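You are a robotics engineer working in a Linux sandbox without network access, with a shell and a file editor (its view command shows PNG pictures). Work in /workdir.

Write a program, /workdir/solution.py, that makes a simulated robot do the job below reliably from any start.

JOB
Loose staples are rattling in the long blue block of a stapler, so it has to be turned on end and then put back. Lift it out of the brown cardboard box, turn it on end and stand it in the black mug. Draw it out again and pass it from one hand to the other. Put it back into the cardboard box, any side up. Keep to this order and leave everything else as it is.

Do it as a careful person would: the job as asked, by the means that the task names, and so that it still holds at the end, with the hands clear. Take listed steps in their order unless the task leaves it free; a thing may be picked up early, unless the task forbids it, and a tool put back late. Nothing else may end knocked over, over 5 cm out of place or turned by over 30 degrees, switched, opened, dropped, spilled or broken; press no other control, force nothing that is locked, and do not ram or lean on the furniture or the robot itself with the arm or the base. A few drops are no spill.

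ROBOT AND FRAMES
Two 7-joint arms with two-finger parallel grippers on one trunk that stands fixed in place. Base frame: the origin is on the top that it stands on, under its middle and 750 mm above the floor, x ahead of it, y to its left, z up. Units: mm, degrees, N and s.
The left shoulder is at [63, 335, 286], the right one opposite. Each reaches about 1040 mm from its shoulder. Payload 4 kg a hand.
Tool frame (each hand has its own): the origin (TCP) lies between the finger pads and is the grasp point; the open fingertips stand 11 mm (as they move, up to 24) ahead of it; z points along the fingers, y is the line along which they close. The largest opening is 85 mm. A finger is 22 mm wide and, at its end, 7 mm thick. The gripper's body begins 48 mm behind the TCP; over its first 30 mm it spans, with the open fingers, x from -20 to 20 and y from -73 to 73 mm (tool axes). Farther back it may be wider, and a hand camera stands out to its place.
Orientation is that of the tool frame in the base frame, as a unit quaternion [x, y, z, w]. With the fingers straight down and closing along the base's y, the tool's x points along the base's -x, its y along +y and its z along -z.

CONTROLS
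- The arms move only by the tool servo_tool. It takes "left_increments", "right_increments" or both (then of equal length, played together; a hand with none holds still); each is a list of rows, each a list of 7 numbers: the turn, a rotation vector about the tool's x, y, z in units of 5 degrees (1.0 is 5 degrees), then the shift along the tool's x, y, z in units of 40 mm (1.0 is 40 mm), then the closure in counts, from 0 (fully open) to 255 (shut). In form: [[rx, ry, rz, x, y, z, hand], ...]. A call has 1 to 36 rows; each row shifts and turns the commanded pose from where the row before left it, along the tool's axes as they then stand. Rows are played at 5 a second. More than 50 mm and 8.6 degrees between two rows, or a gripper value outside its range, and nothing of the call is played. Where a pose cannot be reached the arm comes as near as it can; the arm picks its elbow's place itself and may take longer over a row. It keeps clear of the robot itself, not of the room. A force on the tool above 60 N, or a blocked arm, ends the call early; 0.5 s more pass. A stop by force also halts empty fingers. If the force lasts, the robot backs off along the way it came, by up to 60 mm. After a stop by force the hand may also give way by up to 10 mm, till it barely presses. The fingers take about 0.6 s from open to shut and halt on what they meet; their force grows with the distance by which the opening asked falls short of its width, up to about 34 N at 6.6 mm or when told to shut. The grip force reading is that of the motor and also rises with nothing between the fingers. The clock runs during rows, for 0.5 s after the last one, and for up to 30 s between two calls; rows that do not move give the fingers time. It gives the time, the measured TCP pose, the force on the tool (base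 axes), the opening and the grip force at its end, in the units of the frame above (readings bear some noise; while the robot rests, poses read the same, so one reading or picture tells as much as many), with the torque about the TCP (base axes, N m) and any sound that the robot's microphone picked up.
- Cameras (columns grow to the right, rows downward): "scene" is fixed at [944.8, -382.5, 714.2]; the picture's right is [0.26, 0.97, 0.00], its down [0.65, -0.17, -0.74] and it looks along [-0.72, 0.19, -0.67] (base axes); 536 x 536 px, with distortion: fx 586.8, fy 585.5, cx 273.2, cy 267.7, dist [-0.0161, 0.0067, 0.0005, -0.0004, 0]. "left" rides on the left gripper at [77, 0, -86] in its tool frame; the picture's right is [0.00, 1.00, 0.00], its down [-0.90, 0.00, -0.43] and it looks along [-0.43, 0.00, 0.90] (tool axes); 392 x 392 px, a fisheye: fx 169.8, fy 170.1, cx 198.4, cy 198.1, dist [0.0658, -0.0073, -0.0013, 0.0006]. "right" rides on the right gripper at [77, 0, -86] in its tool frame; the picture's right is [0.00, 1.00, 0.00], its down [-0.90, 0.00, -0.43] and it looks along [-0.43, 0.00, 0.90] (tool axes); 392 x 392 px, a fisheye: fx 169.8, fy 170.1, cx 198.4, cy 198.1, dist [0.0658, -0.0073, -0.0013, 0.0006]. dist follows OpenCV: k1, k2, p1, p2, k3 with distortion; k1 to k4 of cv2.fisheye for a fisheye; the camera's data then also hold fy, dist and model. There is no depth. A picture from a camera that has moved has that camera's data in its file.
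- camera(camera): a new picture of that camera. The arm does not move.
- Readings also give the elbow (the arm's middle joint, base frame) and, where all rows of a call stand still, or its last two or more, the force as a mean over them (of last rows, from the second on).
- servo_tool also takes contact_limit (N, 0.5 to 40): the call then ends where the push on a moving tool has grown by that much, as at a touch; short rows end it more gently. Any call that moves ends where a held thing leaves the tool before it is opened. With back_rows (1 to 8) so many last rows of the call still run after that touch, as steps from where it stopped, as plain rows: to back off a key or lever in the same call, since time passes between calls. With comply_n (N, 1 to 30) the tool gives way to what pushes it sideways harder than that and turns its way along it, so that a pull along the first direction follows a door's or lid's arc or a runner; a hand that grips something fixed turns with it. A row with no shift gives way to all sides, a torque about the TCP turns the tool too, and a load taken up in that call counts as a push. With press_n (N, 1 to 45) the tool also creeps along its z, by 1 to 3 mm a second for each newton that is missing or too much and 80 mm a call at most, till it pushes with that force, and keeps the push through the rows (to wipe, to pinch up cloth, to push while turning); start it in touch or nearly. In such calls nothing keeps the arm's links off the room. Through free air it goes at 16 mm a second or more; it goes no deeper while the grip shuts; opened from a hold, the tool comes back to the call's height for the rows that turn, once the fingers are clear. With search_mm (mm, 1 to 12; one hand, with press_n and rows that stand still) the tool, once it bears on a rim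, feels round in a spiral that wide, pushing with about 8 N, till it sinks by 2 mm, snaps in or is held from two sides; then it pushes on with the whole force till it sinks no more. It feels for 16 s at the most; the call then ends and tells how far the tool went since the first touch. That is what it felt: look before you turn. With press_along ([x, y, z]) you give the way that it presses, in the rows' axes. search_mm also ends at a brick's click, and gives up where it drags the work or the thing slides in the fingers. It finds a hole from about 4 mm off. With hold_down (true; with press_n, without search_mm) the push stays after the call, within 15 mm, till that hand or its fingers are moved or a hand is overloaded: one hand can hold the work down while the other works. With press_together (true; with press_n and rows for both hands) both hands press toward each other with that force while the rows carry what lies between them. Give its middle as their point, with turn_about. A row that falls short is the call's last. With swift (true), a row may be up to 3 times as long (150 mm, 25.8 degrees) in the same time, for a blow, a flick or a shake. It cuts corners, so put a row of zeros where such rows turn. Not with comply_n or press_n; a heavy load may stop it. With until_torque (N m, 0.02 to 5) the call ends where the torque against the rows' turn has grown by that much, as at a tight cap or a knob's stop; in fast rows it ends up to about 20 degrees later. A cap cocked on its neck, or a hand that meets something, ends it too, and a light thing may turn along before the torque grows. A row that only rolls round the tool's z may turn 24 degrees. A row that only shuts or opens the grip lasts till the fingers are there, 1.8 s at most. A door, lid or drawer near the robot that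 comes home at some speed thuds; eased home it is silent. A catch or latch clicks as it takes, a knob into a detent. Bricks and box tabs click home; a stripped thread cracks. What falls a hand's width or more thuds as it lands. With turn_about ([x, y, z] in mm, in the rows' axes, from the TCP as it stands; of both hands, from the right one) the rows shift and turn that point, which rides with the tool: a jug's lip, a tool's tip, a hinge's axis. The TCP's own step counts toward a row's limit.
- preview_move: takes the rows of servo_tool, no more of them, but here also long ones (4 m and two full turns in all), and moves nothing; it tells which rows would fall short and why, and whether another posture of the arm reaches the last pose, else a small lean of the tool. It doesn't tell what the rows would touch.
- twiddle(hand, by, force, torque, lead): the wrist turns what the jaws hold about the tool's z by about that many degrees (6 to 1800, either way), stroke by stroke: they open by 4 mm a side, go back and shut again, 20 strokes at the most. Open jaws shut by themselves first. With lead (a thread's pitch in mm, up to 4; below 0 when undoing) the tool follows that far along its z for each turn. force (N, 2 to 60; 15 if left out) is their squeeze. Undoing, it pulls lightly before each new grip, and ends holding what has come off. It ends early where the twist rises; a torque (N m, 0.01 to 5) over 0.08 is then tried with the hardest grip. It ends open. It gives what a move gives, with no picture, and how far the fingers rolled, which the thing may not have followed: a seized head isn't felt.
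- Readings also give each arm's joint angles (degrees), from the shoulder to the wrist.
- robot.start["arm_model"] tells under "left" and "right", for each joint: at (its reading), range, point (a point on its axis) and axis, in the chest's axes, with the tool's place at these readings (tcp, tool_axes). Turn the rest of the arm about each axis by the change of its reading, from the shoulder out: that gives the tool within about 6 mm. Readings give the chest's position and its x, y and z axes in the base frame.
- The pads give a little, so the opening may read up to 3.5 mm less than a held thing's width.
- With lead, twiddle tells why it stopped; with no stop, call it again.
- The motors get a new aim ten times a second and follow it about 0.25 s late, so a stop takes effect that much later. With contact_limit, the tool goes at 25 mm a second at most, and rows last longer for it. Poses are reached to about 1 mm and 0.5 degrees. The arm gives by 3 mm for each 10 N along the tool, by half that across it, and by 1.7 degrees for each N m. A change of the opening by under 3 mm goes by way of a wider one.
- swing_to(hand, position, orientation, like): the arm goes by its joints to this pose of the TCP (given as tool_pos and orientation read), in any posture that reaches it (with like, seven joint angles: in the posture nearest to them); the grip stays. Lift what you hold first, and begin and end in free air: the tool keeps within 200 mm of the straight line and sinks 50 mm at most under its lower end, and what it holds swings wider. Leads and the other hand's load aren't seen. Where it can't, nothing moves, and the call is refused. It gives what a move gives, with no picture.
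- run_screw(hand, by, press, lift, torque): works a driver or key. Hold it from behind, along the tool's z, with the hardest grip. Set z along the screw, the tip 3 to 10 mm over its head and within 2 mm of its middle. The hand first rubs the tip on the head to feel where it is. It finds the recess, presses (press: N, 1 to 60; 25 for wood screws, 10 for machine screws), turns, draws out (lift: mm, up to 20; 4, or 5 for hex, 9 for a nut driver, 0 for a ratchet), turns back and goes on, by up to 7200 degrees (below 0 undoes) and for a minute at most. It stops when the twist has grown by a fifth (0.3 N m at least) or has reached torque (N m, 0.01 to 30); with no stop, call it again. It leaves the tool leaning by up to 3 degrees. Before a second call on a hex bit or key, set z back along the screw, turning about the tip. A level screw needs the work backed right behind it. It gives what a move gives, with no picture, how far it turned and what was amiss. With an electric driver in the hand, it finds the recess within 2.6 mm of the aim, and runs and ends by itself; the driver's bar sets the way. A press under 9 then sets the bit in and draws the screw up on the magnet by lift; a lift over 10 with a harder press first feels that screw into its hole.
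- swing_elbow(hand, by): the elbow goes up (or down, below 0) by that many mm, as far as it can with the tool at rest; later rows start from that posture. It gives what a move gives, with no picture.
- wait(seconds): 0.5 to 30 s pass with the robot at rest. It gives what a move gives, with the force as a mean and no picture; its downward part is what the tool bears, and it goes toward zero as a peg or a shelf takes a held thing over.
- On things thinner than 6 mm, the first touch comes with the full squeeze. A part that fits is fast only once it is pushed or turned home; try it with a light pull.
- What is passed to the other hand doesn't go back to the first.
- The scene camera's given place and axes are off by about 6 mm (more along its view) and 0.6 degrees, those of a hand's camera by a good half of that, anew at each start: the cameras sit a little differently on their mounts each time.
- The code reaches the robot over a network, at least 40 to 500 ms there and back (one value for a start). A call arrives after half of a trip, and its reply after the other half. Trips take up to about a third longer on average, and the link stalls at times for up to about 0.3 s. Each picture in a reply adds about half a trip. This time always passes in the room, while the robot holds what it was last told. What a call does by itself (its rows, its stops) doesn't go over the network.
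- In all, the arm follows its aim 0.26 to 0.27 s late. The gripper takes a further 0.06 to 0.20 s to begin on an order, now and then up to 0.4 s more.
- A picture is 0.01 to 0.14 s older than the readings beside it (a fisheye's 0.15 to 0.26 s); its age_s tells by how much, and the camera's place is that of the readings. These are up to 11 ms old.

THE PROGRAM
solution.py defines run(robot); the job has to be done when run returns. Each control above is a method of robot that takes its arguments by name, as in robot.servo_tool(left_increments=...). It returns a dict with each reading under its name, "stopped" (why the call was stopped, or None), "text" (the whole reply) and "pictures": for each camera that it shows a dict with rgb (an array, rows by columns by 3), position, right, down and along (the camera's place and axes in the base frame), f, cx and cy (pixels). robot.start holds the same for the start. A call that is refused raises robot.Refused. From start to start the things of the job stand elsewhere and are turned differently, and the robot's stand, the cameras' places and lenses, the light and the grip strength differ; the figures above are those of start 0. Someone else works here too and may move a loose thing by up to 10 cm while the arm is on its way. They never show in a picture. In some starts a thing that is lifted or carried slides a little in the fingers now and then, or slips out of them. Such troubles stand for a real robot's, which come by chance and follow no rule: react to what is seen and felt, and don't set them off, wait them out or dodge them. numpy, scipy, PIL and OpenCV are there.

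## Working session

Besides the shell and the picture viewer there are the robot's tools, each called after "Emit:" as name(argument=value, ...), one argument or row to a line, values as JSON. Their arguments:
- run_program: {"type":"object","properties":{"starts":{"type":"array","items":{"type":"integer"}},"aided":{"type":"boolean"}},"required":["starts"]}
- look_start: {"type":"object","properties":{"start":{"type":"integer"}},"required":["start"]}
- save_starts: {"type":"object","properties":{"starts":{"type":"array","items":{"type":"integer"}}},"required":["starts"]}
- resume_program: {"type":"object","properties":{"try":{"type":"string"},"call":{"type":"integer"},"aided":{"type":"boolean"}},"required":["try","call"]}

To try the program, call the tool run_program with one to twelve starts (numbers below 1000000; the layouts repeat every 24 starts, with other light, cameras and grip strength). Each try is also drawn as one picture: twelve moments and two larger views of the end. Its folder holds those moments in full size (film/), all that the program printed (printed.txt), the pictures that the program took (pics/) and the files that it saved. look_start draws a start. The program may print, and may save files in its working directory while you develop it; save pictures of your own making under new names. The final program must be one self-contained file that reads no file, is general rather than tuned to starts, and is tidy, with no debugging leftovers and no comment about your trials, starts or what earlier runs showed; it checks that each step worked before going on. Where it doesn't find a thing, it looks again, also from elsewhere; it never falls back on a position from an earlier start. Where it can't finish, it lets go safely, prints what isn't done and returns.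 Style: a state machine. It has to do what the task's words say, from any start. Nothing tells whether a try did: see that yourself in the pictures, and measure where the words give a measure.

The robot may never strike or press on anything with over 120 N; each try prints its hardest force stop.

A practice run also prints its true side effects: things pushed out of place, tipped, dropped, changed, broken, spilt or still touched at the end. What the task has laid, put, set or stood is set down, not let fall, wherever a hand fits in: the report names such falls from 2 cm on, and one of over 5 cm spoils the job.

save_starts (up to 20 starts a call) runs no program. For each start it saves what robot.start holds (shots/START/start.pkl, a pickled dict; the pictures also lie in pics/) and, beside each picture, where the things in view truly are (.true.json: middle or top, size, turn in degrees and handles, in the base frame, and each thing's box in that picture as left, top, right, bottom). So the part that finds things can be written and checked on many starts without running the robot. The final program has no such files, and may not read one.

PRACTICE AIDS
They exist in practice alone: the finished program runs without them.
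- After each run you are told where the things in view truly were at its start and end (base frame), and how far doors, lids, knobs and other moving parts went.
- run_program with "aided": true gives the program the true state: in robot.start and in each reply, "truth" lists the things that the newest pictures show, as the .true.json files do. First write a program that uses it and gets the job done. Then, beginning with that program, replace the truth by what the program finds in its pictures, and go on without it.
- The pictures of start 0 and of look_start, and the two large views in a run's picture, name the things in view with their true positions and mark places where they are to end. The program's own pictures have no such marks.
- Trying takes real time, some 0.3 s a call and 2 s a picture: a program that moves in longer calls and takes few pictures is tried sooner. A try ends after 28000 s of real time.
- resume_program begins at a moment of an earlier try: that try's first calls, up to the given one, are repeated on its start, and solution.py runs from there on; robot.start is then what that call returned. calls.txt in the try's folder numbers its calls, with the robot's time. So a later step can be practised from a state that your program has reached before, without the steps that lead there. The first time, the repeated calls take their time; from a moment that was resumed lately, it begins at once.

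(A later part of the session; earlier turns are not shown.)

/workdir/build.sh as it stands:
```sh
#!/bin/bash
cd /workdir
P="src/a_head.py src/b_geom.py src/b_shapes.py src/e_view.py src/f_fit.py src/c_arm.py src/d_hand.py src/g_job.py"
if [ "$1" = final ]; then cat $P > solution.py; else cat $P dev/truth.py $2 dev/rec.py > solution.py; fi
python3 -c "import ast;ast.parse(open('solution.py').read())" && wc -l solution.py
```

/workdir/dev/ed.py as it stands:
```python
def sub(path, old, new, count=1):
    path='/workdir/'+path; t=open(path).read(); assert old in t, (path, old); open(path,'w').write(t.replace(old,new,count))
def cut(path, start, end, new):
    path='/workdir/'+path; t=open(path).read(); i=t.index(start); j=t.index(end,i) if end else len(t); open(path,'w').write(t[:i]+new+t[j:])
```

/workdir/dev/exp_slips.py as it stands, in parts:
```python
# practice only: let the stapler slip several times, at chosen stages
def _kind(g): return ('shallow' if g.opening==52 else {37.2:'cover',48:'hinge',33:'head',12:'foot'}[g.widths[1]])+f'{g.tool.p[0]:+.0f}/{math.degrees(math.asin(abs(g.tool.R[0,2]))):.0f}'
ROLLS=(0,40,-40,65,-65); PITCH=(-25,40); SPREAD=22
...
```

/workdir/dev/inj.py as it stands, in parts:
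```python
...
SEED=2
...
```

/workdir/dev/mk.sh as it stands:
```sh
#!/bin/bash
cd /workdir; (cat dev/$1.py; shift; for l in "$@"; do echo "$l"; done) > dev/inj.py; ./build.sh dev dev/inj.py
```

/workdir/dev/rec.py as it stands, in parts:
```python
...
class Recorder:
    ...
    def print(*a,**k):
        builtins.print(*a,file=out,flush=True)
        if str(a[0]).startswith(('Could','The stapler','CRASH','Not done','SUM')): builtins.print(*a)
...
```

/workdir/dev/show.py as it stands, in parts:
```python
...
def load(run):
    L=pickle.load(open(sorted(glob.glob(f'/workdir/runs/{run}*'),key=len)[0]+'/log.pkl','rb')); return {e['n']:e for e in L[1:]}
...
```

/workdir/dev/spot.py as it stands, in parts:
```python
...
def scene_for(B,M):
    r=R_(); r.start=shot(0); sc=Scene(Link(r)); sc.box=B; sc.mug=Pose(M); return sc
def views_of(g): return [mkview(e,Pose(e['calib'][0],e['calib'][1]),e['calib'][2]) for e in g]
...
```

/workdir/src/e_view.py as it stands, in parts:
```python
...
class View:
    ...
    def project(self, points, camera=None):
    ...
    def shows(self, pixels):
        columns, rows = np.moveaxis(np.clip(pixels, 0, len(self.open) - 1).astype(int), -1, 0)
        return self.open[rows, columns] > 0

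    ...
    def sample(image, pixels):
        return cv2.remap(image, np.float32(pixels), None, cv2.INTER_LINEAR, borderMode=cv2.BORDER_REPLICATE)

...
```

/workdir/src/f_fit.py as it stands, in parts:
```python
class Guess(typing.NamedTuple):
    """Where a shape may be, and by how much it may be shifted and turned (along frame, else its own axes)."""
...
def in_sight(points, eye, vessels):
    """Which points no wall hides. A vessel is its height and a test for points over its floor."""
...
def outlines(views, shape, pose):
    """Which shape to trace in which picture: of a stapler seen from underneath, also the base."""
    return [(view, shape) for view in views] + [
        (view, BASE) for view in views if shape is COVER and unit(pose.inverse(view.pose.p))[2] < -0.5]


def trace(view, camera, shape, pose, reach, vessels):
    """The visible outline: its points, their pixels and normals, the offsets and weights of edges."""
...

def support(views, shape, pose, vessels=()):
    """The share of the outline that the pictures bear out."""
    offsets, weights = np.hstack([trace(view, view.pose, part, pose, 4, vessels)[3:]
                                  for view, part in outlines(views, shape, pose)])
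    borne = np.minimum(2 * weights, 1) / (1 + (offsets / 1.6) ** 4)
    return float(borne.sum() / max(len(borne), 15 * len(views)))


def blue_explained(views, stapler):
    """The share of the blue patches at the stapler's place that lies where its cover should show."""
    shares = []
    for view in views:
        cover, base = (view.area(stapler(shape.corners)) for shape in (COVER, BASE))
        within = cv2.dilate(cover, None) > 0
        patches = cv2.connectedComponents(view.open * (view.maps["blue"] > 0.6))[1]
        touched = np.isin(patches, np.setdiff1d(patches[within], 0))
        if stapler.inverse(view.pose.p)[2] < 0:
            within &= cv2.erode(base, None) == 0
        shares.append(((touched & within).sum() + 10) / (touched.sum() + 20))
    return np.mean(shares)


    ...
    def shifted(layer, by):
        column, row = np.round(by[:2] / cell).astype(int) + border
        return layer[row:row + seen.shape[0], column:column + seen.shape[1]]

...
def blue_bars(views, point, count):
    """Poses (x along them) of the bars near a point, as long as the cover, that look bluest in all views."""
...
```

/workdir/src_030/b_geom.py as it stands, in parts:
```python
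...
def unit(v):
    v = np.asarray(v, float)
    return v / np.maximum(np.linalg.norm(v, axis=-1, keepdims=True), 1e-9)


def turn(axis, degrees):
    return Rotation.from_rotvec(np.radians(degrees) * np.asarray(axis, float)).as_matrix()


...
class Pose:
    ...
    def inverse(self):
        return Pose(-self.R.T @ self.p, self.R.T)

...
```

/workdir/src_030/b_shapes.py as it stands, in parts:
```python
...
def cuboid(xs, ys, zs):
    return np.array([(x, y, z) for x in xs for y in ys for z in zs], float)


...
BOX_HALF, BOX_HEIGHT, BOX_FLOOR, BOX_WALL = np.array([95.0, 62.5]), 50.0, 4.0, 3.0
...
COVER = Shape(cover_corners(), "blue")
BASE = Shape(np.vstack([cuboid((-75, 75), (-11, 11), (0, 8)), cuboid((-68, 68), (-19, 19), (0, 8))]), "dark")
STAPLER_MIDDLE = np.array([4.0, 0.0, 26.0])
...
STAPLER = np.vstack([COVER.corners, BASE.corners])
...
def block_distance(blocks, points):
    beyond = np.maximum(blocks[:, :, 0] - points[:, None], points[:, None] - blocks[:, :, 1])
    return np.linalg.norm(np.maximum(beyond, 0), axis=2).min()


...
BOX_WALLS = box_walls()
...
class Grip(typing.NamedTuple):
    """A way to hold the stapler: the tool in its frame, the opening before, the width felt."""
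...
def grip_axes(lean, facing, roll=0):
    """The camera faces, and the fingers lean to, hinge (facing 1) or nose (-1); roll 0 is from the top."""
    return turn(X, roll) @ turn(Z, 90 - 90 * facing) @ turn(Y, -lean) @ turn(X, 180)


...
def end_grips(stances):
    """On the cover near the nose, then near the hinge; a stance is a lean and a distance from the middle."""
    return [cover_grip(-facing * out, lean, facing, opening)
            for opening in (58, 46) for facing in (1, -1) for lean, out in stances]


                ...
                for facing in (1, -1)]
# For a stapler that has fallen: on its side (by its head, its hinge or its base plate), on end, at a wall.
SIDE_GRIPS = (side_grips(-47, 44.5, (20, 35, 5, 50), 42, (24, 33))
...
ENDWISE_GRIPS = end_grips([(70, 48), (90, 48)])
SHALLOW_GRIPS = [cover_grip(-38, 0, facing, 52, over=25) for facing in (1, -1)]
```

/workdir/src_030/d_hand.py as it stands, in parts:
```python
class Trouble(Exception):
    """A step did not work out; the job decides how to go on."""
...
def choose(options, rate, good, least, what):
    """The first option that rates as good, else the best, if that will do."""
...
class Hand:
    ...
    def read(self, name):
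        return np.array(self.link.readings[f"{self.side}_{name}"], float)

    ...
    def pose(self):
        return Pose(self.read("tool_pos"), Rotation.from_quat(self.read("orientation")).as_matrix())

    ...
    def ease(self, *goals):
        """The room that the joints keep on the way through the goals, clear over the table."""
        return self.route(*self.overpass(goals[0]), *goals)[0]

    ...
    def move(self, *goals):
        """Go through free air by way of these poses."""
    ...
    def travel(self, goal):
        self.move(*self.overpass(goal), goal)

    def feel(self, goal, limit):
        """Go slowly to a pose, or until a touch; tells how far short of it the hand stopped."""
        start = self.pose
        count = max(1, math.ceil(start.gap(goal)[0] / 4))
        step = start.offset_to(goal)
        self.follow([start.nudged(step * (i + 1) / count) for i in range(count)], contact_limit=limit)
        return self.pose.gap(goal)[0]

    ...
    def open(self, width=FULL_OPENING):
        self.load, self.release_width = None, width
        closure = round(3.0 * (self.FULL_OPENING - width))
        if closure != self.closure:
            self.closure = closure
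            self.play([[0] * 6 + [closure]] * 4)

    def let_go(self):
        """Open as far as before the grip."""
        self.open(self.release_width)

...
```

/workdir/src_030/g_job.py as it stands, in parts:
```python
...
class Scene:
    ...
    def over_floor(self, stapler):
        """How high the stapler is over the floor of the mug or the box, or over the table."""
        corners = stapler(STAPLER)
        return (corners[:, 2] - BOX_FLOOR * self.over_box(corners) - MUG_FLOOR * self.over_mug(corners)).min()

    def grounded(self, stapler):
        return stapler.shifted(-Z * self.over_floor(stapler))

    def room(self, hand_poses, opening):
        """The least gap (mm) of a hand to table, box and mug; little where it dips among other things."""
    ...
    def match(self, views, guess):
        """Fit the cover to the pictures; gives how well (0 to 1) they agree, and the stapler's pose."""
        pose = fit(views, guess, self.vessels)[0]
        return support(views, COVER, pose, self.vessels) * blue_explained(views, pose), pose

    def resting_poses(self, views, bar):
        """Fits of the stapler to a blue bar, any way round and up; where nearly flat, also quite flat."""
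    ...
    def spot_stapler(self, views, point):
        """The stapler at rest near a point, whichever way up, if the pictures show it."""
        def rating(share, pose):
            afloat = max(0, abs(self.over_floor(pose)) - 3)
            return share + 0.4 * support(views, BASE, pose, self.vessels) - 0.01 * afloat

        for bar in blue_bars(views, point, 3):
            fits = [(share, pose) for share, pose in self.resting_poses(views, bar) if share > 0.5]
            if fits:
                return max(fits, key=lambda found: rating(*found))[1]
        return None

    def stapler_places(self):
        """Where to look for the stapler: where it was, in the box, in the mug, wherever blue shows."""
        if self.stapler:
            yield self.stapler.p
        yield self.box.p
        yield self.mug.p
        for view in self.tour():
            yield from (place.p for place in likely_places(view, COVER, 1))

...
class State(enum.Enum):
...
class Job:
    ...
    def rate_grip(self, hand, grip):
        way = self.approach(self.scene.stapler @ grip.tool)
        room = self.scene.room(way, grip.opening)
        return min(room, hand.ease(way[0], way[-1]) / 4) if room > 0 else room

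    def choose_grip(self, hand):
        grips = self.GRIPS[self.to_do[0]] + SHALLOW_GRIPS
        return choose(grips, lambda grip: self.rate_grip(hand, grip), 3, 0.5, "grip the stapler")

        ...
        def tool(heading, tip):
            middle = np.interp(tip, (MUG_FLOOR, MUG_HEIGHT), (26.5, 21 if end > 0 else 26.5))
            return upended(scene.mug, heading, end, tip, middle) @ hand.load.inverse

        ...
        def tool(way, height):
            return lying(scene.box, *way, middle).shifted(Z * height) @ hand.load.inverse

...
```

View /tmp/a.png

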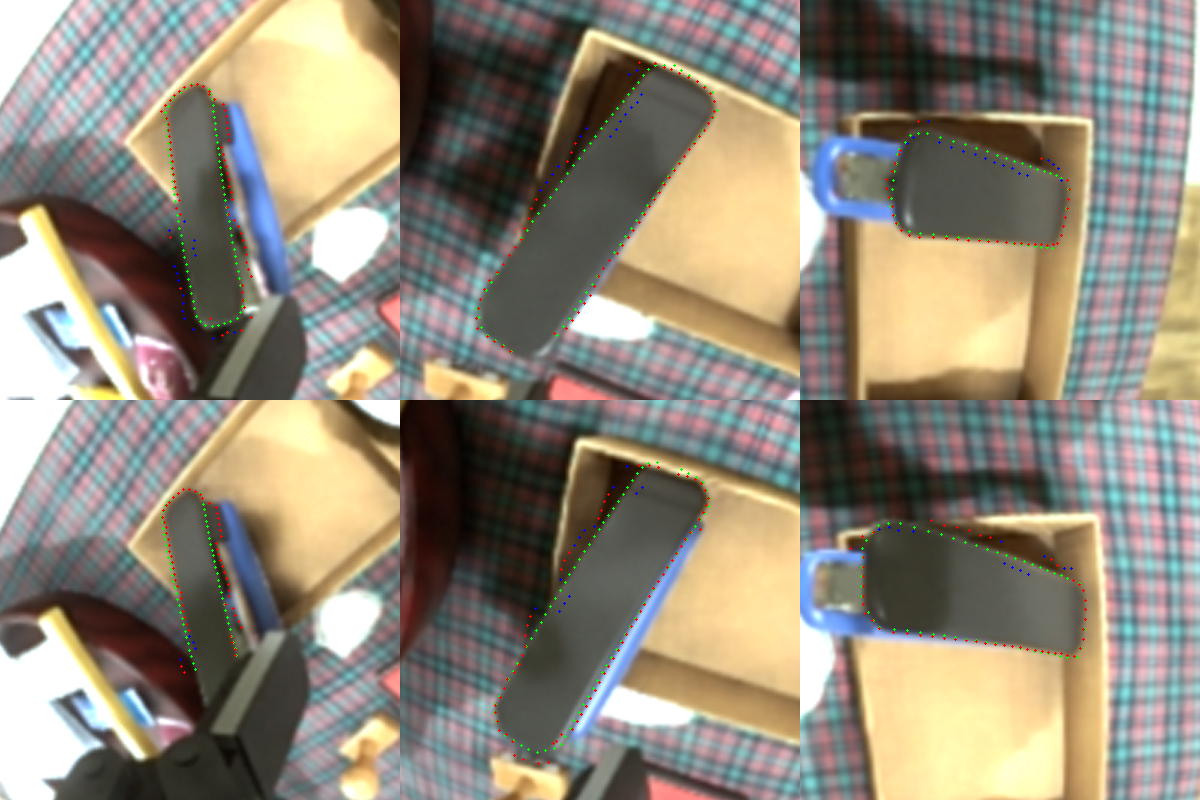

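```bash
cd /workdir && cat > /tmp/e.py <<'EOF'
exec(open('/workdir/dev/ed.py').read())
cut('src/f_fit.py','def support(','''

def blue_explained''','''def support(views, shape, pose, vessels=()):
    """The share of the outline that the pictures bear out; part of the base's is always lost in shadow."""
    borne = []
    for view, part in outlines(views, shape, pose):
        offsets, weights = trace(view, view.pose, part, pose, 4, vessels)[3:]
        borne.extend(np.minimum(2 * weights, 1) / (1 + (offsets / 1.6) ** 4) / (0.75 if part is BASE else 1))
    return sum(borne) / max(len(borne), 15 * len(views))


def base_shown(views, stapler, vessels):
    """The share of the base's middle line that looks evenly dark, where the cover does not hide it."""
    line, dark = stapler(cuboid(np.arange(-69, 70, 3), [0], [4])), []
    for view in views:
        if unit(stapler.inverse(view.pose.p))[2] < 0.6:
            pixels = view.project(line)
            colours = view.sample(view.rgb, pixels[None])[0]
            even = (colours[1:].max(axis=1) < 105) & (np.abs(np.diff(colours, axis=0)).max(axis=1) < 7)
            dark.extend(even[(view.shows(pixels) & in_sight(line, view.pose.p, vessels))[1:]])
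    return (sum(dark) + 15) / (len(dark) + 20)
''')
sub('src/g_job.py','''            return share + 0.4 * support(views, BASE, pose, self.vessels) - 0.01 * afloat
''','''            base = support(views, BASE, pose, self.vessels) + base_shown(views, pose, self.vessels)
            return share + 0.3 * base - 0.01 * afloat
''')
sub('src/g_job.py','''        yield self.box.p
        yield self.mug.p
''','''        yield from self.box([60 * X, -60 * X])
        yield self.mug.p
''')
sub('src/g_job.py','''where it was, in the box, in the mug''','''where it was, at the box's ends, in the mug''')
sub('src/b_shapes.py','''SHALLOW_GRIPS =''','''BASE_GRIPS = [Grip(Pose([-facing * 42, 0, 2], grip_axes(lean, facing, 180)), 58, (32, 41))
              for lean in (22, 45, 0, 65) for facing in (1, -1)]
SHALLOW_GRIPS =''')
sub('src/b_shapes.py','''# For a stapler that has fallen: on its side (by its head, its hinge or its base plate), on end, at a wall.''','''# For a stapler that has fallen on its side (by head, hinge or base), on end, on its back, against a wall.''')
sub('src/g_job.py','''self.GRIPS[self.to_do[0]] + SHALLOW_GRIPS''','''self.GRIPS[self.to_do[0]] + BASE_GRIPS + SHALLOW_GRIPS''')
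EOF
python3 /tmp/e.py; cat > dev/t30.py <<'EOF'
__name__='x'
exec(open('/workdir/dev/spot.py').read())
cv2.setNumThreads(1)
D=pickle.load(open('/workdir/dev/spotset.pkl','rb')); k=int(sys.argv[1]); out=[]
for r,g,S,B,M in D[k::2]:
    S=Pose(*S); sc=scene_for(Pose(*B),M); V=views_of(g)
    F=sc.spot_stapler(V,S.p)
    e=np.linalg.norm(F(STAPLER)-S(STAPLER),axis=1).max() if F else -1
    if e>7 or e<0: out.append(f'{r[-5:]}#{g[0]["n"]}:{e:.0f}'+(f'({sc.match(V,Guess(COVER,F,(.1,)*6))[0]:.2f})' if F else ''))
print(len(D[k::2]),*out)
EOF
export OMP_NUM_THREADS=1 OPENBLAS_NUM_THREADS=1; time (python3 dev/t30.py 0 & python3 dev/t30.py 1; wait); grep -n 'slipped' runs/030_start18/log.txt; grep -n -B3 'slipped' runs/030_start18/log.txt | cut -c1-80 | tail -5
```

```text
29 art11#45:15(0.84) art11#69:15(0.81) art18#139:-1 art18#151:319(0.61) art18#210:332(0.69) art18#222:-1
29 t1028#64:9(0.70) tart2#73:8(0.96) art11#51:9(0.92) art11#75:8(0.90) art16#118:10(0.66) art18#73:-1 art18#103:-1 art18#115:-1 art18#145:-1 art18#174:335(0.66) art18#186:318(0.60) tart9#45:8(0.75)
52:Could not take up the stapler: the stapler slipped out of the right hand.
89:Could not take up the stapler: the stapler slipped out of the right hand.
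--
86-  #60 140 ser r n=19 p=[512 -72 199] F=[-0.5 0.7 -2.8] op=35.7 J=[41 30 -18 1
87-  #61 142 ser r n=7 p=[512 -71 199] F=[-0.9 -0.8 0.5] op=55.1 J=[41 30 -18 12
88-  #62 144 ser r n=5 p=[512 -71 199] F=[0.3 -0.1 0.2] op=0.0 J=[41 30 -18 125 
89:Could not take up the stapler: the stapler slipped out of the right hand.
real	2m2.062s
user	3m38.961s
sys	0m8.137s
```

```bash
cd /workdir && cat > /tmp/e.py <<'EOF'
exec(open('/workdir/dev/ed.py').read())
cut('src/g_job.py','''        def rating(share, pose):
            afloat''','''        return None

    def stapler_places''','''        def rating(share, pose):
            base = support(views, BASE, pose, self.vessels) + base_shown(views, pose, self.vessels)
            return share + 0.3 * base

        for bar in blue_bars(views, point, 3):
            fits = [(share - 0.01 * max(0, abs(self.over_floor(pose)) - 3), pose)
                    for share, pose in self.resting_poses(views, bar)]
            share, pose = max(fits, key=lambda found: rating(*found))
            if share > 0.5:
                return pose
''')
EOF
python3 /tmp/e.py; export OMP_NUM_THREADS=1 OPENBLAS_NUM_THREADS=1; time (python3 dev/t30.py 0 & python3 dev/t30.py 1; wait); dev/mk.sh exp_slips "SEED=2" "COUNTS={}"; sed -n 60,66p runs/030_start18/calls.txt | cut -c1-100
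```

```text
29 art11#45:15(0.84) art11#69:15(0.81) art18#139:-1 art18#151:-1 art18#210:-1 art18#222:-1
29 t1028#64:9(0.70) tart2#73:8(0.96) art11#51:9(0.92) art11#75:8(0.90) art16#118:10(0.66) art18#73:-1 art18#103:-1 art18#115:-1 art18#145:-1 art18#174:-1 art18#186:-1 tart9#45:8(0.75)
1480 solution.py
60 139.5 s servo_tool
61 141.9 s servo_tool
62 144.2 s servo_tool
63 145.5 s servo_tool
64 147.5 s servo_tool
65 155.5 s servo_tool
66 156.7 s servo_tool
real	2m16.050s
user	4m6.082s
sys	0m8.243s
```

Emit:
resume_program(
  try="030_start18",
  call=64,
  aided=true,
)

```text
start 18: the program crashed; ended at 146 s after 0 calls; force stops 0; side effects: stapler was dropped, not set down; stapler was let fall 13 cm into its place; picture: runs/031_start18/film.png
truly, at the start (base frame, mm): stapler middle [510.0, -80.0, 20.0], turned 90.0 degrees; mug middle [547.0, -259.0, 48.0], turned -77.0 degrees; packing box middle [510.0, -80.0, 25.0], turned 90.0 degrees; wooden stick middle [438.0, 171.0, 70.0], turned 158.0 degrees; index card middle [360.0, -230.0, 1.0], turned 178.0 degrees; stapler arm middle [510.0, -78.0, 45.0], turned to -0.0 degrees (shut 0.0, open 9.0); fruit bread pack middle [419.0, 177.0, 30.0], turned -135.0 degrees; rubber stamp middle [320.0, 20.0, 39.0], turned 100.0 degrees; ink pad middle [300.0, -90.0, 8.0], turned 90.0 degrees; wafer pack middle [498.0, 230.0, 20.0], turned 155.0 degrees; wooden bowl middle [490.0, 248.0, 31.0], turned 90.0 degrees; cracker pack middle [572.0, 245.0, 27.0], turned 165.0 degrees; cake pack middle [411.0, 297.0, 31.0], turned 150.0 degrees; plain sheet middle [587.0, 317.0, 58.0]; drink sachet middle [509.0, 336.0, 48.0], turned 89.0 degrees; drink sachet middle [511.0, 336.0, 31.0], turned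 92.0 degrees
truly, at the end (base frame, mm): stapler middle [532.0, -121.0, 20.0], turned 70.0 degrees; mug middle [547.0, -259.0, 48.0], turned -77.0 degrees; packing box middle [516.0, -102.0, 25.0], turned 94.0 degrees; stapler arm middle [533.0, -120.0, 45.0], turned to -0.0 degrees (shut 0.0, open 9.0); drink sachet middle [509.0, 336.0, 48.0], turned 89.0 degrees; plain sheet middle [587.0, 317.0, 58.0]; rubber stamp middle [320.0, 20.0, 39.0], turned 100.0 degrees; ink pad middle [300.0, -90.0, 8.0], turned 90.0 degrees; wooden stick middle [438.0, 171.0, 70.0], turned 158.0 degrees; drink sachet middle [512.0, 338.0, 23.0], turned 89.0 degrees; index card middle [360.0, -230.0, 1.0], turned 178.0 degrees; drink sachet middle [513.0, 336.0, 14.0], turned 86.0 degrees; cake pack middle [411.0, 297.0, 31.0], turned 150.0 degrees; fruit bread pack middle [419.0, 177.0, 30.0], turned -135.0 degrees; wooden bowl middle [490.0, 248.0, 31.0], turned 90.0 degrees; cracker pack middle [572.0, 245.0, 27.0], turned 165.0 degrees
truly, parts that move: stapler arm turns from 0 (shut) to 9 (open) degrees: -0 at the start, -0 to -0 on the way, -0 at the end
CRASH Traceback (most recent call last):
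  File "solution.py", line 1476, in run
    try: _run(rec)
         ~~~~^^^^^
  File "solution.py", line 1384, in run
    rng=np.random.default_rng(int(sum(robot.start['pictures']['scene']['position'])*10)%100000+SEED)
                                      ~~~~~~~~~~~~~~~~~~~~~~~^^^^^^^^^
KeyError: 'scene'

Traceback (most recent call last):
  File "solution.py", line 1479, in run
    print('SUM',rec.n,'calls',round(rec.state['clock']),'s',rec.worst,min(EASE))
                                                                      ~~~^^^^^^
ValueError: min() iterable argument is empty
```

```bash
cd /workdir && cat > dev/exp_flip.py <<'EOF'

# practice only: prop the stapler on the box wall in a chosen roll, then go on from a chosen stage
def _kind(g): return ('shallow' if g.opening==52 else {37.2:'cover',48:'hinge',33:'head',12:'foot',41:'base'}[g.widths[1]])+f'{g.tool.p[0]:+.0f}/{math.degrees(math.asin(abs(g.tool.R[0,2]))):.0f}'
def run(robot):
    key=int(sum(robot.start['pictures']['scene']['position'])*10)%100000; rng=np.random.default_rng(key+SEED)
    job=Job(robot); sc=job.scene; link=sc.camera.link; job.MOST_VISITS=12
    armed=[True]; _lift=job.lift; _choose=job.choose_grip
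    def choose_grip(h):
        S=sc.stapler; head=['SUM',job.to_do[0].name[:4],'at',sc.box.inverse(S(STAPLER_MIDDLE)).round().astype(int),'up',S.R[2].round(2)]
        if armed[0] and job.to_do[0] is State.PASS_OVER: return choose(ENDWISE_GRIPS,lambda g:job.rate_grip(h,g),3,.5,'x')
        try: g=_choose(h)
        except Trouble: print(*head); raise
        print(*head,_kind(g),round(float(job.rate_grip(h,g)),1))
        return g
    def lift(h,g):
        _lift(h,g)
        if armed[0] and job.to_do[0] is State.PASS_OVER:
            armed[0]=False
            walls=sc.box(BOX_WALLS[BOX_WALLS[:,2]>49]); blocks=np.array([[(-70,73),(-18,18),(30,56)],[(-75,75),(-19,19),(0,8)]],float)
            for _ in range(3000):
                R=turn(Z,rng.uniform(0,360))@turn(Y,rng.uniform(28,45))@turn(X,rng.choice(ROLLS))
                P=sc.grounded(Pose(sc.box(np.r_[rng.uniform(-70,70),rng.uniform(-40,40),0]),R)@Pose(-STAPLER_MIDDLE))
                d=block_distance(blocks,P.inverse(walls)); low=P(STAPLER)[P(STAPLER)[:,2]<48]
                if not(0.5<d<4 and (np.abs(sc.box.inverse(low)[:,:2])<BOX_HALF-5).all() and block_distance(blocks*[[[1],[1],[1]]],P.inverse(walls[(P.inverse(walls)[:,0]<-15)]))<4): continue
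                T=P@h.load.inverse
                if h.ease(T.shifted(Z*60),T)>12 and sc.room([T],58)>3: break
            else: print('SUM no pose'); return
            h.travel(T.shifted(Z*60)); h.feel(T.shifted(-Z*5),4); h.let_go(); h.move(h.pose@Pose(-Z*65))
            stage=STAGES[key%len(STAGES)]
            if stage=='STAN': job.to_do.insert(0,State.STAND_IN_MUG)
            if stage=='PUT_': job.to_do.remove(State.PASS_OVER)
            raise Trouble('propped')
    job.lift=lift; job.choose_grip=choose_grip
    job.run()
EOF
sed -i "s/12:'foot'}/12:'foot',41:'base'}/" dev/exp_slips.py; dev/mk.sh exp_flip "SEED=1" "ROLLS=(180,)" "STAGES=('STAN','STAN','PASS','PUT_')"
```

```text
1475 solution.py
```

Emit:
run_program(
  starts=[0,3,5,8],
  aided=true,
)

```text
start 0: the program ran to its end; ended at 189 s after 75 calls; force stops 0; side effects: none; picture: runs/032_start0/film.png
truly, at the start (base frame, mm): stapler middle [460.0, -80.0, 20.0], turned 90.0 degrees; mug middle [455.0, -413.0, 48.0], turned -146.0 degrees; packing box middle [460.0, -80.0, 25.0], turned 90.0 degrees; stapler arm middle [460.0, -78.0, 45.0], turned to -0.0 degrees (shut 0.0, open 9.0); wooden stick middle [388.0, 171.0, 70.0], turned 158.0 degrees; fruit bread pack middle [369.0, 177.0, 30.0], turned -135.0 degrees; rubber stamp middle [270.0, 20.0, 39.0], turned 100.0 degrees; cracker pack middle [522.0, 245.0, 27.0], turned 165.0 degrees; wafer pack middle [448.0, 230.0, 20.0], turned 155.0 degrees; ink pad middle [250.0, -90.0, 8.0], turned 90.0 degrees; wooden bowl middle [440.0, 248.0, 31.0], turned 90.0 degrees; index card middle [310.0, -230.0, 1.0], turned 178.0 degrees; plain sheet middle [537.0, 317.0, 58.0]
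truly, at the end (base frame, mm): stapler middle [460.0, -78.0, 20.0], turned 91.0 degrees; mug middle [455.0, -413.0, 48.0], turned -146.0 degrees; packing box middle [460.0, -80.0, 25.0], turned 90.0 degrees; plain sheet middle [537.0, 317.0, 58.0]; drink sachet middle [459.0, 336.0, 48.0], turned 89.0 degrees; drink sachet middle [461.0, 336.0, 31.0], turned 92.0 degrees; drink sachet middle [462.0, 338.0, 23.0], turned 89.0 degrees; drink sachet middle [463.0, 336.0, 14.0], turned 86.0 degrees; cracker pack middle [522.0, 245.0, 27.0], turned 165.0 degrees; cake pack middle [361.0, 297.0, 31.0], turned 150.0 degrees; wooden bowl middle [440.0, 248.0, 31.0], turned 90.0 degrees; pressed-flat bag blank middle [528.0, 451.0, 4.0]; wafer pack middle [448.0, 230.0, 20.0], turned 155.0 degrees; wooden stick middle [388.0, 171.0, 70.0], turned 158.0 degrees; printed sheet middle [524.0, 498.0, 3.0]; printed sheet middle [531.0, 506.0, 0.0]
truly, parts that move: stapler arm turns from 0 (shut) to 9 (open) degrees: -0 at the start, -0 to -0 on the way, -0 at the end
SUM STAN at [ 3  0 32] up [-0.  0.  1.] cover-36/22 4.9
SUM no pose
SUM 75 calls 189 s {'ez': 541, 'S': 8.3} (18, 'survey/find_mug')

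start 3: the program ran to its end; ended at 173 s after 75 calls; force stops 0; side effects: none; picture: runs/032_start3/film.png
truly, at the start (base frame, mm): stapler middle [510.0, -30.0, 20.0], turned 90.0 degrees; mug middle [553.0, -291.0, 48.0], turned -22.0 degrees; packing box middle [510.0, -30.0, 25.0], turned 90.0 degrees; wooden stick middle [438.0, 221.0, 70.0], turned 158.0 degrees; stapler arm middle [510.0, -28.0, 45.0], turned to -0.0 degrees (shut 0.0, open 9.0); fruit bread pack middle [419.0, 227.0, 30.0], turned -135.0 degrees; rubber stamp middle [320.0, 70.0, 39.0], turned 100.0 degrees; index card middle [360.0, -180.0, 1.0], turned 178.0 degrees; wafer pack middle [498.0, 280.0, 20.0], turned 155.0 degrees; wooden bowl middle [490.0, 298.0, 31.0], turned 90.0 degrees; ink pad middle [300.0, -40.0, 8.0], turned 90.0 degrees; cracker pack middle [572.0, 295.0, 27.0], turned 165.0 degrees; cake pack middle [411.0, 347.0, 31.0], turned 150.0 degrees; plain sheet middle [587.0, 367.0, 58.0]; drink sachet middle [509.0, 386.0, 48.0], turned 89.0 degrees; drink sachet middle [511.0, 386.0, 31.0], turned 92.0 degrees
truly, at the end (base frame, mm): stapler middle [509.0, -29.0, 20.0], turned 89.0 degrees; mug middle [553.0, -291.0, 48.0], turned -22.0 degrees; packing box middle [510.0, -29.0, 25.0], turned 90.0 degrees; drink sachet middle [509.0, 386.0, 48.0], turned 89.0 degrees; plain sheet middle [587.0, 367.0, 58.0]; drink sachet middle [511.0, 386.0, 31.0], turned 92.0 degrees; wooden stick middle [438.0, 221.0, 70.0], turned 158.0 degrees; drink sachet middle [512.0, 388.0, 23.0], turned 89.0 degrees; cake pack middle [411.0, 347.0, 31.0], turned 150.0 degrees; drink sachet middle [513.0, 386.0, 14.0], turned 86.0 degrees; wooden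 bowl middle [490.0, 298.0, 31.0], turned 90.0 degrees; cracker pack middle [572.0, 295.0, 27.0], turned 165.0 degrees; wafer pack middle [498.0, 280.0, 20.0], turned 155.0 degrees; fruit bread pack middle [419.0, 227.0, 30.0], turned -135.0 degrees; tub lid middle [270.0, 418.0, 74.0], turned 83.0 degrees; ice cream tub middle [270.0, 418.0, 38.0], turned 83.0 degrees
truly, parts that move: stapler arm turns from 0 (shut) to 9 (open) degrees: -0 at the start, -0 to 0.8 on the way, -0 at the end
SUM STAN at [ 3  0 29] up [0. 0. 1.] cover-36/22 6.6
SUM no pose
SUM 75 calls 173 s {'ez': 530, 'S': 5.5} (24, 'survey/find_mug')

start 5: the program ran to its end; ended at 108 s after 48 calls; force stops 0; side effects: stapler arm is still touched; picture: runs/032_start5/film.png
truly, at the start (base frame, mm): stapler middle [460.0, -30.0, 20.0], turned 90.0 degrees; mug middle [599.0, -239.0, 48.0], turned -180.0 degrees; packing box middle [460.0, -30.0, 25.0], turned 90.0 degrees; wooden stick middle [388.0, 221.0, 70.0], turned 158.0 degrees; index card middle [310.0, -180.0, 1.0], turned 178.0 degrees; stapler arm middle [460.0, -28.0, 45.0], turned to -0.0 degrees (shut 0.0, open 9.0); rubber stamp middle [270.0, 70.0, 39.0], turned 100.0 degrees; fruit bread pack middle [369.0, 227.0, 30.0], turned -135.0 degrees; ink pad middle [250.0, -40.0, 8.0], turned 90.0 degrees; wafer pack middle [448.0, 280.0, 20.0], turned 155.0 degrees; wooden bowl middle [440.0, 298.0, 31.0], turned 90.0 degrees
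truly, at the end (base frame, mm): stapler middle [620.0, -246.0, 194.0], turned -176.0 degrees; mug middle [599.0, -239.0, 48.0], turned -180.0 degrees; packing box middle [460.0, -30.0, 25.0], turned 90.0 degrees; stapler arm middle [608.0, -224.0, 192.0], turned to -0.0 degrees (shut 0.0, open 9.0); plain sheet middle [537.0, 367.0, 58.0]; drink sachet middle [459.0, 386.0, 48.0], turned 89.0 degrees; cracker pack middle [522.0, 295.0, 27.0], turned 165.0 degrees; drink sachet middle [463.0, 386.0, 14.0], turned 86.0 degrees; wooden stick middle [388.0, 221.0, 70.0], turned 158.0 degrees; wooden bowl middle [440.0, 298.0, 31.0], turned 90.0 degrees; wafer pack middle [448.0, 280.0, 20.0], turned 155.0 degrees; cake pack middle [361.0, 347.0, 31.0], turned 150.0 degrees; fruit bread pack middle [369.0, 227.0, 30.0], turned -135.0 degrees; tub lid middle [220.0, 418.0, 74.0], turned 83.0 degrees; index card middle [310.0, -180.0, 1.0], turned 178.0 degrees; pressed-flat bag blank middle [426.0, 608.0, 15.0]
truly, parts that move: stapler arm turns from 0 (shut) to 9 (open) degrees: -0 at the start, -0 to 0.1 on the way, -0 at the end
SUM STAN at [ 3  0 31] up [0. 0. 1.] cover-36/22 7.7
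CRASH Traceback (most recent call last):
  File "solution.py", line 1471, in run
    try: _run(rec)
         ~~~~^^^^^
  File "solution.py", line 1412, in run
    job.run()
    ~~~~~~~^^
  File "solution.py", line 1050, in run
    state = steps[state]()
  File "solution.py", line 1085, in pick_up
    self.lift(hand, grip)
    ~~~~~~~~~^^^^^^^^^^^^
  File "solution.py", line 1402, in lift
    if not(0.5<d<4 and (np.abs(sc.box.inverse(low)[:,:2])<BOX_HALF-5).all() and block_distance(blocks*[[[1],[1],[1]]],P.inverse(walls[(P.inverse(walls)[:,0]<-15)]))<4): continue
                                                                                ~~~~~~~~~~~~~~^^^^^^^^^^^^^^^^^^^^^^^^^^^^^^^^^^^^^^^^^^^^^^^^^^^^^^^^^^^^^^^^^^^^^^
  File "solution.py", line 164, in block_distance
    return np.linalg.norm(np.maximum(beyond, 0), axis=2).min()
           ~~~~~~~~~~~~~~~~~~~~~~~~~~~~~~~~~~~~~~~~~~~~~~~~~^^
    return umr_minimum(a, axis, None, out, keepdims, initial, where)
ValueError: zero-size array to reduction operation minimum which has no identity

SUM 48 calls 108 s {'ez': 501, 'S': 1.5} (24, 'survey/find_box')

start 8: the program ran to its end; ended at 103 s after 47 calls; force stops 0; side effects: stapler arm is still touched; picture: runs/032_start8/film.png
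truly, at the start (base frame, mm): stapler middle [460.0, -30.0, 20.0], turned 90.0 degrees; mug middle [473.0, -204.0, 48.0], turned 100.0 degrees; packing box middle [460.0, -30.0, 25.0], turned 90.0 degrees; wooden stick middle [388.0, 221.0, 70.0], turned 158.0 degrees; stapler arm middle [460.0, -28.0, 45.0], turned to -0.0 degrees (shut 0.0, open 9.0); rubber stamp middle [270.0, 70.0, 39.0], turned 100.0 degrees; fruit bread pack middle [369.0, 227.0, 30.0], turned -135.0 degrees; ink pad middle [250.0, -40.0, 8.0], turned 90.0 degrees; index card middle [310.0, -180.0, 1.0], turned 178.0 degrees; wafer pack middle [448.0, 280.0, 20.0], turned 155.0 degrees; wooden bowl middle [440.0, 298.0, 31.0], turned 90.0 degrees; cake pack middle [361.0, 347.0, 31.0], turned 150.0 degrees; cracker pack middle [522.0, 295.0, 27.0], turned 165.0 degrees; drink sachet middle [459.0, 386.0, 48.0], turned 89.0 degrees; plain sheet middle [537.0, 367.0, 58.0]; drink sachet middle [461.0, 386.0, 31.0], turned 92.0 degrees
truly, at the end (base frame, mm): stapler middle [480.0, -230.0, 194.0], turned -92.0 degrees; mug middle [473.0, -204.0, 48.0], turned 100.0 degrees; packing box middle [460.0, -30.0, 25.0], turned 90.0 degrees; stapler arm middle [467.0, -208.0, 192.0], turned to -0.0 degrees (shut 0.0, open 9.0); plain sheet middle [537.0, 367.0, 58.0]; drink sachet middle [459.0, 386.0, 48.0], turned 89.0 degrees; index card middle [310.0, -180.0, 1.0], turned 178.0 degrees; cracker pack middle [522.0, 295.0, 27.0], turned 165.0 degrees; drink sachet middle [463.0, 386.0, 14.0], turned 86.0 degrees; wooden stick middle [388.0, 221.0, 70.0], turned 158.0 degrees; wooden bowl middle [440.0, 298.0, 31.0], turned 90.0 degrees; wafer pack middle [448.0, 280.0, 20.0], turned 155.0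 degrees; cake pack middle [361.0, 347.0, 31.0], turned 150.0 degrees; ink pad middle [250.0, -40.0, 8.0], turned 90.0 degrees; fruit bread pack middle [369.0, 227.0, 30.0], turned -135.0 degrees; tub lid middle [220.0, 418.0, 74.0], turned 83.0 degrees
truly, parts that move: stapler arm turns from 0 (shut) to 9 (open) degrees: -0 at the start, -0 to 0.1 on the way, -0 at the end
SUM STAN at [ 3  0 30] up [-0.  0.  1.] cover-36/22 5.1
CRASH Traceback (most recent call last):
  File "solution.py", line 1471, in run
    try: _run(rec)
         ~~~~^^^^^
  File "solution.py", line 1412, in run
    job.run()
    ~~~~~~~^^
  File "solution.py", line 1050, in run
    state = steps[state]()
  File "solution.py", line 1085, in pick_up
    self.lift(hand, grip)
    ~~~~~~~~~^^^^^^^^^^^^
  File "solution.py", line 1402, in lift
    if not(0.5<d<4 and (np.abs(sc.box.inverse(low)[:,:2])<BOX_HALF-5).all() and block_distance(blocks*[[[1],[1],[1]]],P.inverse(walls[(P.inverse(walls)[:,0]<-15)]))<4): continue
                                                                                ~~~~~~~~~~~~~~^^^^^^^^^^^^^^^^^^^^^^^^^^^^^^^^^^^^^^^^^^^^^^^^^^^^^^^^^^^^^^^^^^^^^^
  File "solution.py", line 164, in block_distance
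    return np.linalg.norm(np.maximum(beyond, 0), axis=2).min()
           ~~~~~~~~~~~~~~~~~~~~~~~~~~~~~~~~~~~~~~~~~~~~~~~~~^^
    return umr_minimum(a, axis, None, out, keepdims, initial, where)
ValueError: zero-size array to reduction operation minimum which has no identity

SUM 47 calls 103 s {'ez': 536, 'S': 1.4} (20, 'survey/find_mug')
```

```bash
cd /workdir && python3 - <<'EOF'
t=open('dev/exp_flip.py').read()
t=t.replace("return choose(ENDWISE_GRIPS,","return choose([Grip(g.tool@Pose(R=turn(Z,180)),*g[1:]) for g in end_grips([(105,48),(90,48)])],")
i=t.index("            for _ in range(3000)"); j=t.index("                T=P@h.load.inverse")
t=t[:i]+'''            for _ in range(300):
                a=rng.choice([0,90,180,270]); R=sc.box.R@turn(Z,a+rng.uniform(-25,25))@turn(Y,rng.uniform(30,42))@turn(X,rng.choice(ROLLS))
                P=Pose(sc.box(turn(Z,a)@np.r_[-(95 if a%180==0 else 62)+45,rng.uniform(-25,25),0]),R)@Pose(-STAPLER_MIDDLE); P=P.shifted(Z*(4-P(STAPLER)[:,2].min()))
                d=unit(-R[:,0]*[1,1,0])
                for k in range(80):
                    if block_distance(blocks,P.inverse(walls))<1: break
                    P=P.shifted(d)
                low=P(STAPLER)[P(STAPLER)[:,2]<45]
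                if k==0 or not (np.abs(sc.box.inverse(low)[:,:2])<BOX_HALF-4).all(): continue
'''+t[j:]
open('dev/exp_flip.py','w').write(t)
EOF
dev/mk.sh exp_flip "SEED=1" "ROLLS=(180,)" "STAGES=('STAN','STAN','PASS','PUT_')"
```

```text
1479 solution.py
```

Emit:
run_program(
  starts=[0,3],
  aided=true,
)

```text
start 0: the program ran to its end; ended at 320 s after 124 calls; force stops 0; side effects: none; picture: runs/033_start0/film.png
truly, at the start (base frame, mm): stapler middle [460.0, -80.0, 20.0], turned 90.0 degrees; mug middle [455.0, -413.0, 48.0], turned -146.0 degrees; packing box middle [460.0, -80.0, 25.0], turned 90.0 degrees; stapler arm middle [460.0, -78.0, 45.0], turned to -0.0 degrees (shut 0.0, open 9.0); wooden stick middle [388.0, 171.0, 70.0], turned 158.0 degrees; fruit bread pack middle [369.0, 177.0, 30.0], turned -135.0 degrees; rubber stamp middle [270.0, 20.0, 39.0], turned 100.0 degrees; cracker pack middle [522.0, 245.0, 27.0], turned 165.0 degrees; wafer pack middle [448.0, 230.0, 20.0], turned 155.0 degrees; ink pad middle [250.0, -90.0, 8.0], turned 90.0 degrees; wooden bowl middle [440.0, 248.0, 31.0], turned 90.0 degrees; index card middle [310.0, -230.0, 1.0], turned 178.0 degrees; plain sheet middle [537.0, 317.0, 58.0]
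truly, at the end (base frame, mm): stapler middle [454.0, -82.0, 20.0], turned 89.0 degrees; mug middle [456.0, -413.0, 48.0], turned -149.0 degrees; packing box middle [459.0, -77.0, 25.0], turned 90.0 degrees; plain sheet middle [537.0, 317.0, 58.0]; drink sachet middle [459.0, 336.0, 48.0], turned 89.0 degrees; drink sachet middle [461.0, 336.0, 31.0], turned 92.0 degrees; drink sachet middle [462.0, 338.0, 23.0], turned 89.0 degrees; drink sachet middle [463.0, 336.0, 14.0], turned 86.0 degrees; cracker pack middle [522.0, 245.0, 27.0], turned 165.0 degrees; cake pack middle [361.0, 297.0, 31.0], turned 150.0 degrees; wooden bowl middle [440.0, 248.0, 31.0], turned 90.0 degrees; wafer pack middle [448.0, 230.0, 20.0], turned 155.0 degrees; wooden stick middle [388.0, 171.0, 70.0], turned 158.0 degrees; pressed-flat bag blank middle [454.0, 559.0, 16.0]; fruit bread pack middle [369.0, 177.0, 30.0], turned -135.0 degrees; tub lid middle [220.0, 368.0, 74.0], turned 83.0 degrees
truly, parts that move: stapler arm turns from 0 (shut) to 9 (open) degrees: -0 at the start, -0 to -0 on the way, -0 at the end
SUM STAN at [ 3  0 32] up [-0. -0.  1.] cover-36/22 5.0
Could not take up the stapler: propped.
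SUM STAN at [12 23 61] up [-0.7   0.08 -0.7 ] head-47/50 3.0
SUM PASS at [-323  -15   78] up [-1.   -0.    0.02] cover-48/70 4.1
SUM 124 calls 319 s {'ez': 479, 'S': 9.7} (12, 'pick_up')

start 3: the program ran to its end; ended at 530 s after 211 calls; force stops 0; side effects: none; picture: runs/033_start3/film.png
truly, at the start (base frame, mm): stapler middle [510.0, -30.0, 20.0], turned 90.0 degrees; mug middle [553.0, -291.0, 48.0], turned -22.0 degrees; packing box middle [510.0, -30.0, 25.0], turned 90.0 degrees; wooden stick middle [438.0, 221.0, 70.0], turned 158.0 degrees; stapler arm middle [510.0, -28.0, 45.0], turned to -0.0 degrees (shut 0.0, open 9.0); fruit bread pack middle [419.0, 227.0, 30.0], turned -135.0 degrees; rubber stamp middle [320.0, 70.0, 39.0], turned 100.0 degrees; index card middle [360.0, -180.0, 1.0], turned 178.0 degrees; wafer pack middle [498.0, 280.0, 20.0], turned 155.0 degrees; wooden bowl middle [490.0, 298.0, 31.0], turned 90.0 degrees; ink pad middle [300.0, -40.0, 8.0], turned 90.0 degrees; cracker pack middle [572.0, 295.0, 27.0], turned 165.0 degrees; cake pack middle [411.0, 347.0, 31.0], turned 150.0 degrees; plain sheet middle [587.0, 367.0, 58.0]; drink sachet middle [509.0, 386.0, 48.0], turned 89.0 degrees; drink sachet middle [511.0, 386.0, 31.0], turned 92.0 degrees
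truly, at the end (base frame, mm): stapler middle [512.0, -35.0, 20.0], turned 90.0 degrees; mug middle [553.0, -291.0, 48.0], turned -22.0 degrees; packing box middle [512.0, -33.0, 25.0], turned 90.0 degrees; drink sachet middle [509.0, 386.0, 48.0], turned 89.0 degrees; plain sheet middle [587.0, 367.0, 58.0]; drink sachet middle [511.0, 386.0, 31.0], turned 92.0 degrees; wooden stick middle [438.0, 221.0, 70.0], turned 158.0 degrees; drink sachet middle [512.0, 388.0, 23.0], turned 89.0 degrees; cake pack middle [411.0, 347.0, 31.0], turned 150.0 degrees; drink sachet middle [513.0, 386.0, 14.0], turned 86.0 degrees; wooden bowl middle [490.0, 298.0, 31.0], turned 90.0 degrees; cracker pack middle [572.0, 295.0, 27.0], turned 165.0 degrees; wafer pack middle [498.0, 280.0, 20.0], turned 155.0 degrees; fruit bread pack middle [419.0, 227.0, 30.0], turned -135.0 degrees; tub lid middle [270.0, 418.0, 74.0], turned 83.0 degrees; ice cream tub middle [270.0, 418.0, 38.0], turned 83.0 degrees
truly, parts that move: stapler arm turns from 0 (shut) to 9 (open) degrees: -0 at the start, -0 to 0.1 on the way, -0 at the end
SUM STAN at [ 3  0 29] up [-0.  0.  1.] cover-36/22 6.7
Could not take up the stapler: propped.
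Could not get clear and look again: the stapler is not to be seen.
SUM STAN at [-66 -27  62] up [-0.8   0.01 -0.6 ] cover-48/90 7.2
SUM PASS at [-252  -27   78] up [-1.   -0.   -0.03] cover-42/40 4.7
Could not draw it out and pass it to the other hand: the stapler has slid too far.
SUM 211 calls 530 s {'ez': 501, 'S': 7.8} (21, 'recover/find_stapler')
```

```bash
cd /workdir && f(){ sed 's/ J=.*ez=[0-9]*//; s/ dM.*//' | cut -c1-160; }; awk '/propped/{c=1} c' runs/033_start0/log.txt | f | sed -n '/SUM STAN/,/SUM PASS/p' | head -30; echo; awk '/SUM PASS/{c=1} c' runs/033_start3/log.txt | f | sed -n '1,/slid too far/p' | grep -v ' ser ' ; python3 dev/spot.py '033*' | tail -14
```

```text
SUM STAN at [12 23 61] up [-0.7   0.08 -0.7 ] head-47/50 3.0
      S* [451. -65.  81.] [ 0.74 -0.05 -0.67] [-0.68 -0.06 -0.73] arm [-0.0]
  #72 175 ser r n=4 p=[338 -84 199] F=[0.0 -0.6 0.7] op=42.8 
  #73 179 ser r n=17 p=[350 -9 115] F=[-0.3 0.0 0.4] op=42.8 
  #74 see right pick_up/track_stapler
      S* [451. -65.  81.] [ 0.74 -0.05 -0.67] [-0.68 -0.06 -0.73] arm [-0.0] dS [-1.4 -1.  -1.2  1.5  1.4  2.5]
  #75 183 ser r n=17 p=[387 -49 79] F=[0.1 -0.2 0.1] op=42.8 
  #76 185 ser r n=5 p=[387 -48 80] F=[0.1 0.4 1.0] op=30.8 
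  #77 188 ser r n=10 p=[387 -49 118] F=[0.1 0.4 -3.5] op=30.2 
  #78 see right pick_up/track_load
      S* [452. -65. 118.] [ 0.73 -0.06 -0.68] [-0.68 -0.08 -0.73] arm [-0.0] dS [-2.3 -5.1 -1.   2.9  1.2 -4.7] grip [-48. -16.  43.] 91
  #79 192 ser r n=4 p=[387 -49 196] F=[0.4 0.3 -2.4] op=30.2 
  #80 see right pick_up/track_load
      S* [452. -65. 196.] [ 0.73 -0.06 -0.68] [-0.68 -0.08 -0.73] arm [-0.0] dS [-1.8 -7.2 -1.2  2.9  0.8 -0.7] grip [-48. -17.  43.] 91
  #81 199 ser r n=14 p=[446 -395 242] F=[-0.5 0.4 -2.2] op=30.2 
  #82 see right stand_in_mug/track_load
      S* [ 489. -409.  194.] [-0.02 -0.01 -1.  ] [-1.   -0.05  0.02] arm [-0.0] dS [-0.4 -9.2 -0.9  2.8  0.9 -0.3] grip [-48. -17.  44.] 90
  #83 202 ser r n=5 p=[447 -397 222] F=[0.0 0.4 -2.1] op=30.2 
  #84 208 ser r n=27 p=[452 -397 132] F=[0.5 0.6 -0.8] op=30.2 STOP: the force on the tool changed by as much as was asked
  #85 210 ser r n=4 p=[452 -398 132] F=[-0.6 0.5 0.3] op=41.8 
  #86 211 ser r n=3 p=[450 -353 180] F=[-0.6 0.0 -1.0] op=41.8 
  #87 see right stand_in_mug/track_stapler
SUM PASS at [-323  -15   78] up [-1.   -0.    0.02] cover-48/70 4.1

SUM PASS at [-252  -27   78] up [-1.   -0.   -0.03] cover-42/40 4.7
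      S* [ 536. -260.   82.] [-0.    0.02 -1.  ] [ 0.   -1.   -0.02] arm [-0.0] dS [-0.1  0.5 -0.3 -0.3  0.3  0. ]
  #163 see right pick_up/track_stapler
      S* [ 536. -260.   82.] [-0.    0.02 -1.  ] [ 0.   -1.   -0.02] arm [-0.0] dS [ 0.6 -0.2 -2.8 -0.5 -1.7 -0.2]
  #167 see right pick_up/track_load
      S* [ 536. -261.  120.] [-0.    0.02 -1.  ] [ 0.   -1.   -0.02] arm [-0.0] dS [ 7.5 -0.2 -2.2 -0.1 -4.9 -0.1] grip [-44.   0.  45.] 42
  #169 see right pick_up/track_load
      S* [ 535. -260.  202.] [-0.    0.02 -1.  ] [-0.   -1.   -0.02] arm [-0.0] dS [ 3.1 -0.2 -4.4 -0.2  1.3 -0. ] grip [-43.   0.  44.] 41
  #172 see right pass_over/track_load
      S* [512. -51. 140.] [-0.    0.77 -0.64] [-0.    0.64  0.77] arm [-0.0] dS [ 0.9 -0.9 -2.8  0.1 -0.7 -0.1] grip [-43.  -0.  45.] 41
Could not draw it out and pass it to the other hand: the stapler has slid too far.
uns/033_start3 62 true up [-0.77  0.01 -0.63] found None 999 share true 0.86
uns/033_start3 68 true up [-0.77  0.01 -0.63] found None 999 share true 0.65
uns/033_start3 74 true up [-0.77  0.01 -0.63] found None 999 share true 0.86
uns/033_start3 80 true up [-0.77  0.01 -0.63] found None 999 share true 0.78
uns/033_start3 120 true up [-0.77  0.01 -0.63] found None 999 share true 0.91
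uns/033_start3 126 true up [-0.77  0.01 -0.63] found [ 0.65 -0.09 -0.75] 158 share true 0.67
uns/033_start3 132 true up [-0.77  0.01 -0.63] found None 999 share true 0.88
10 [  2.   5.   8. 158. 999. 999. 999. 999. 999. 999.]
```

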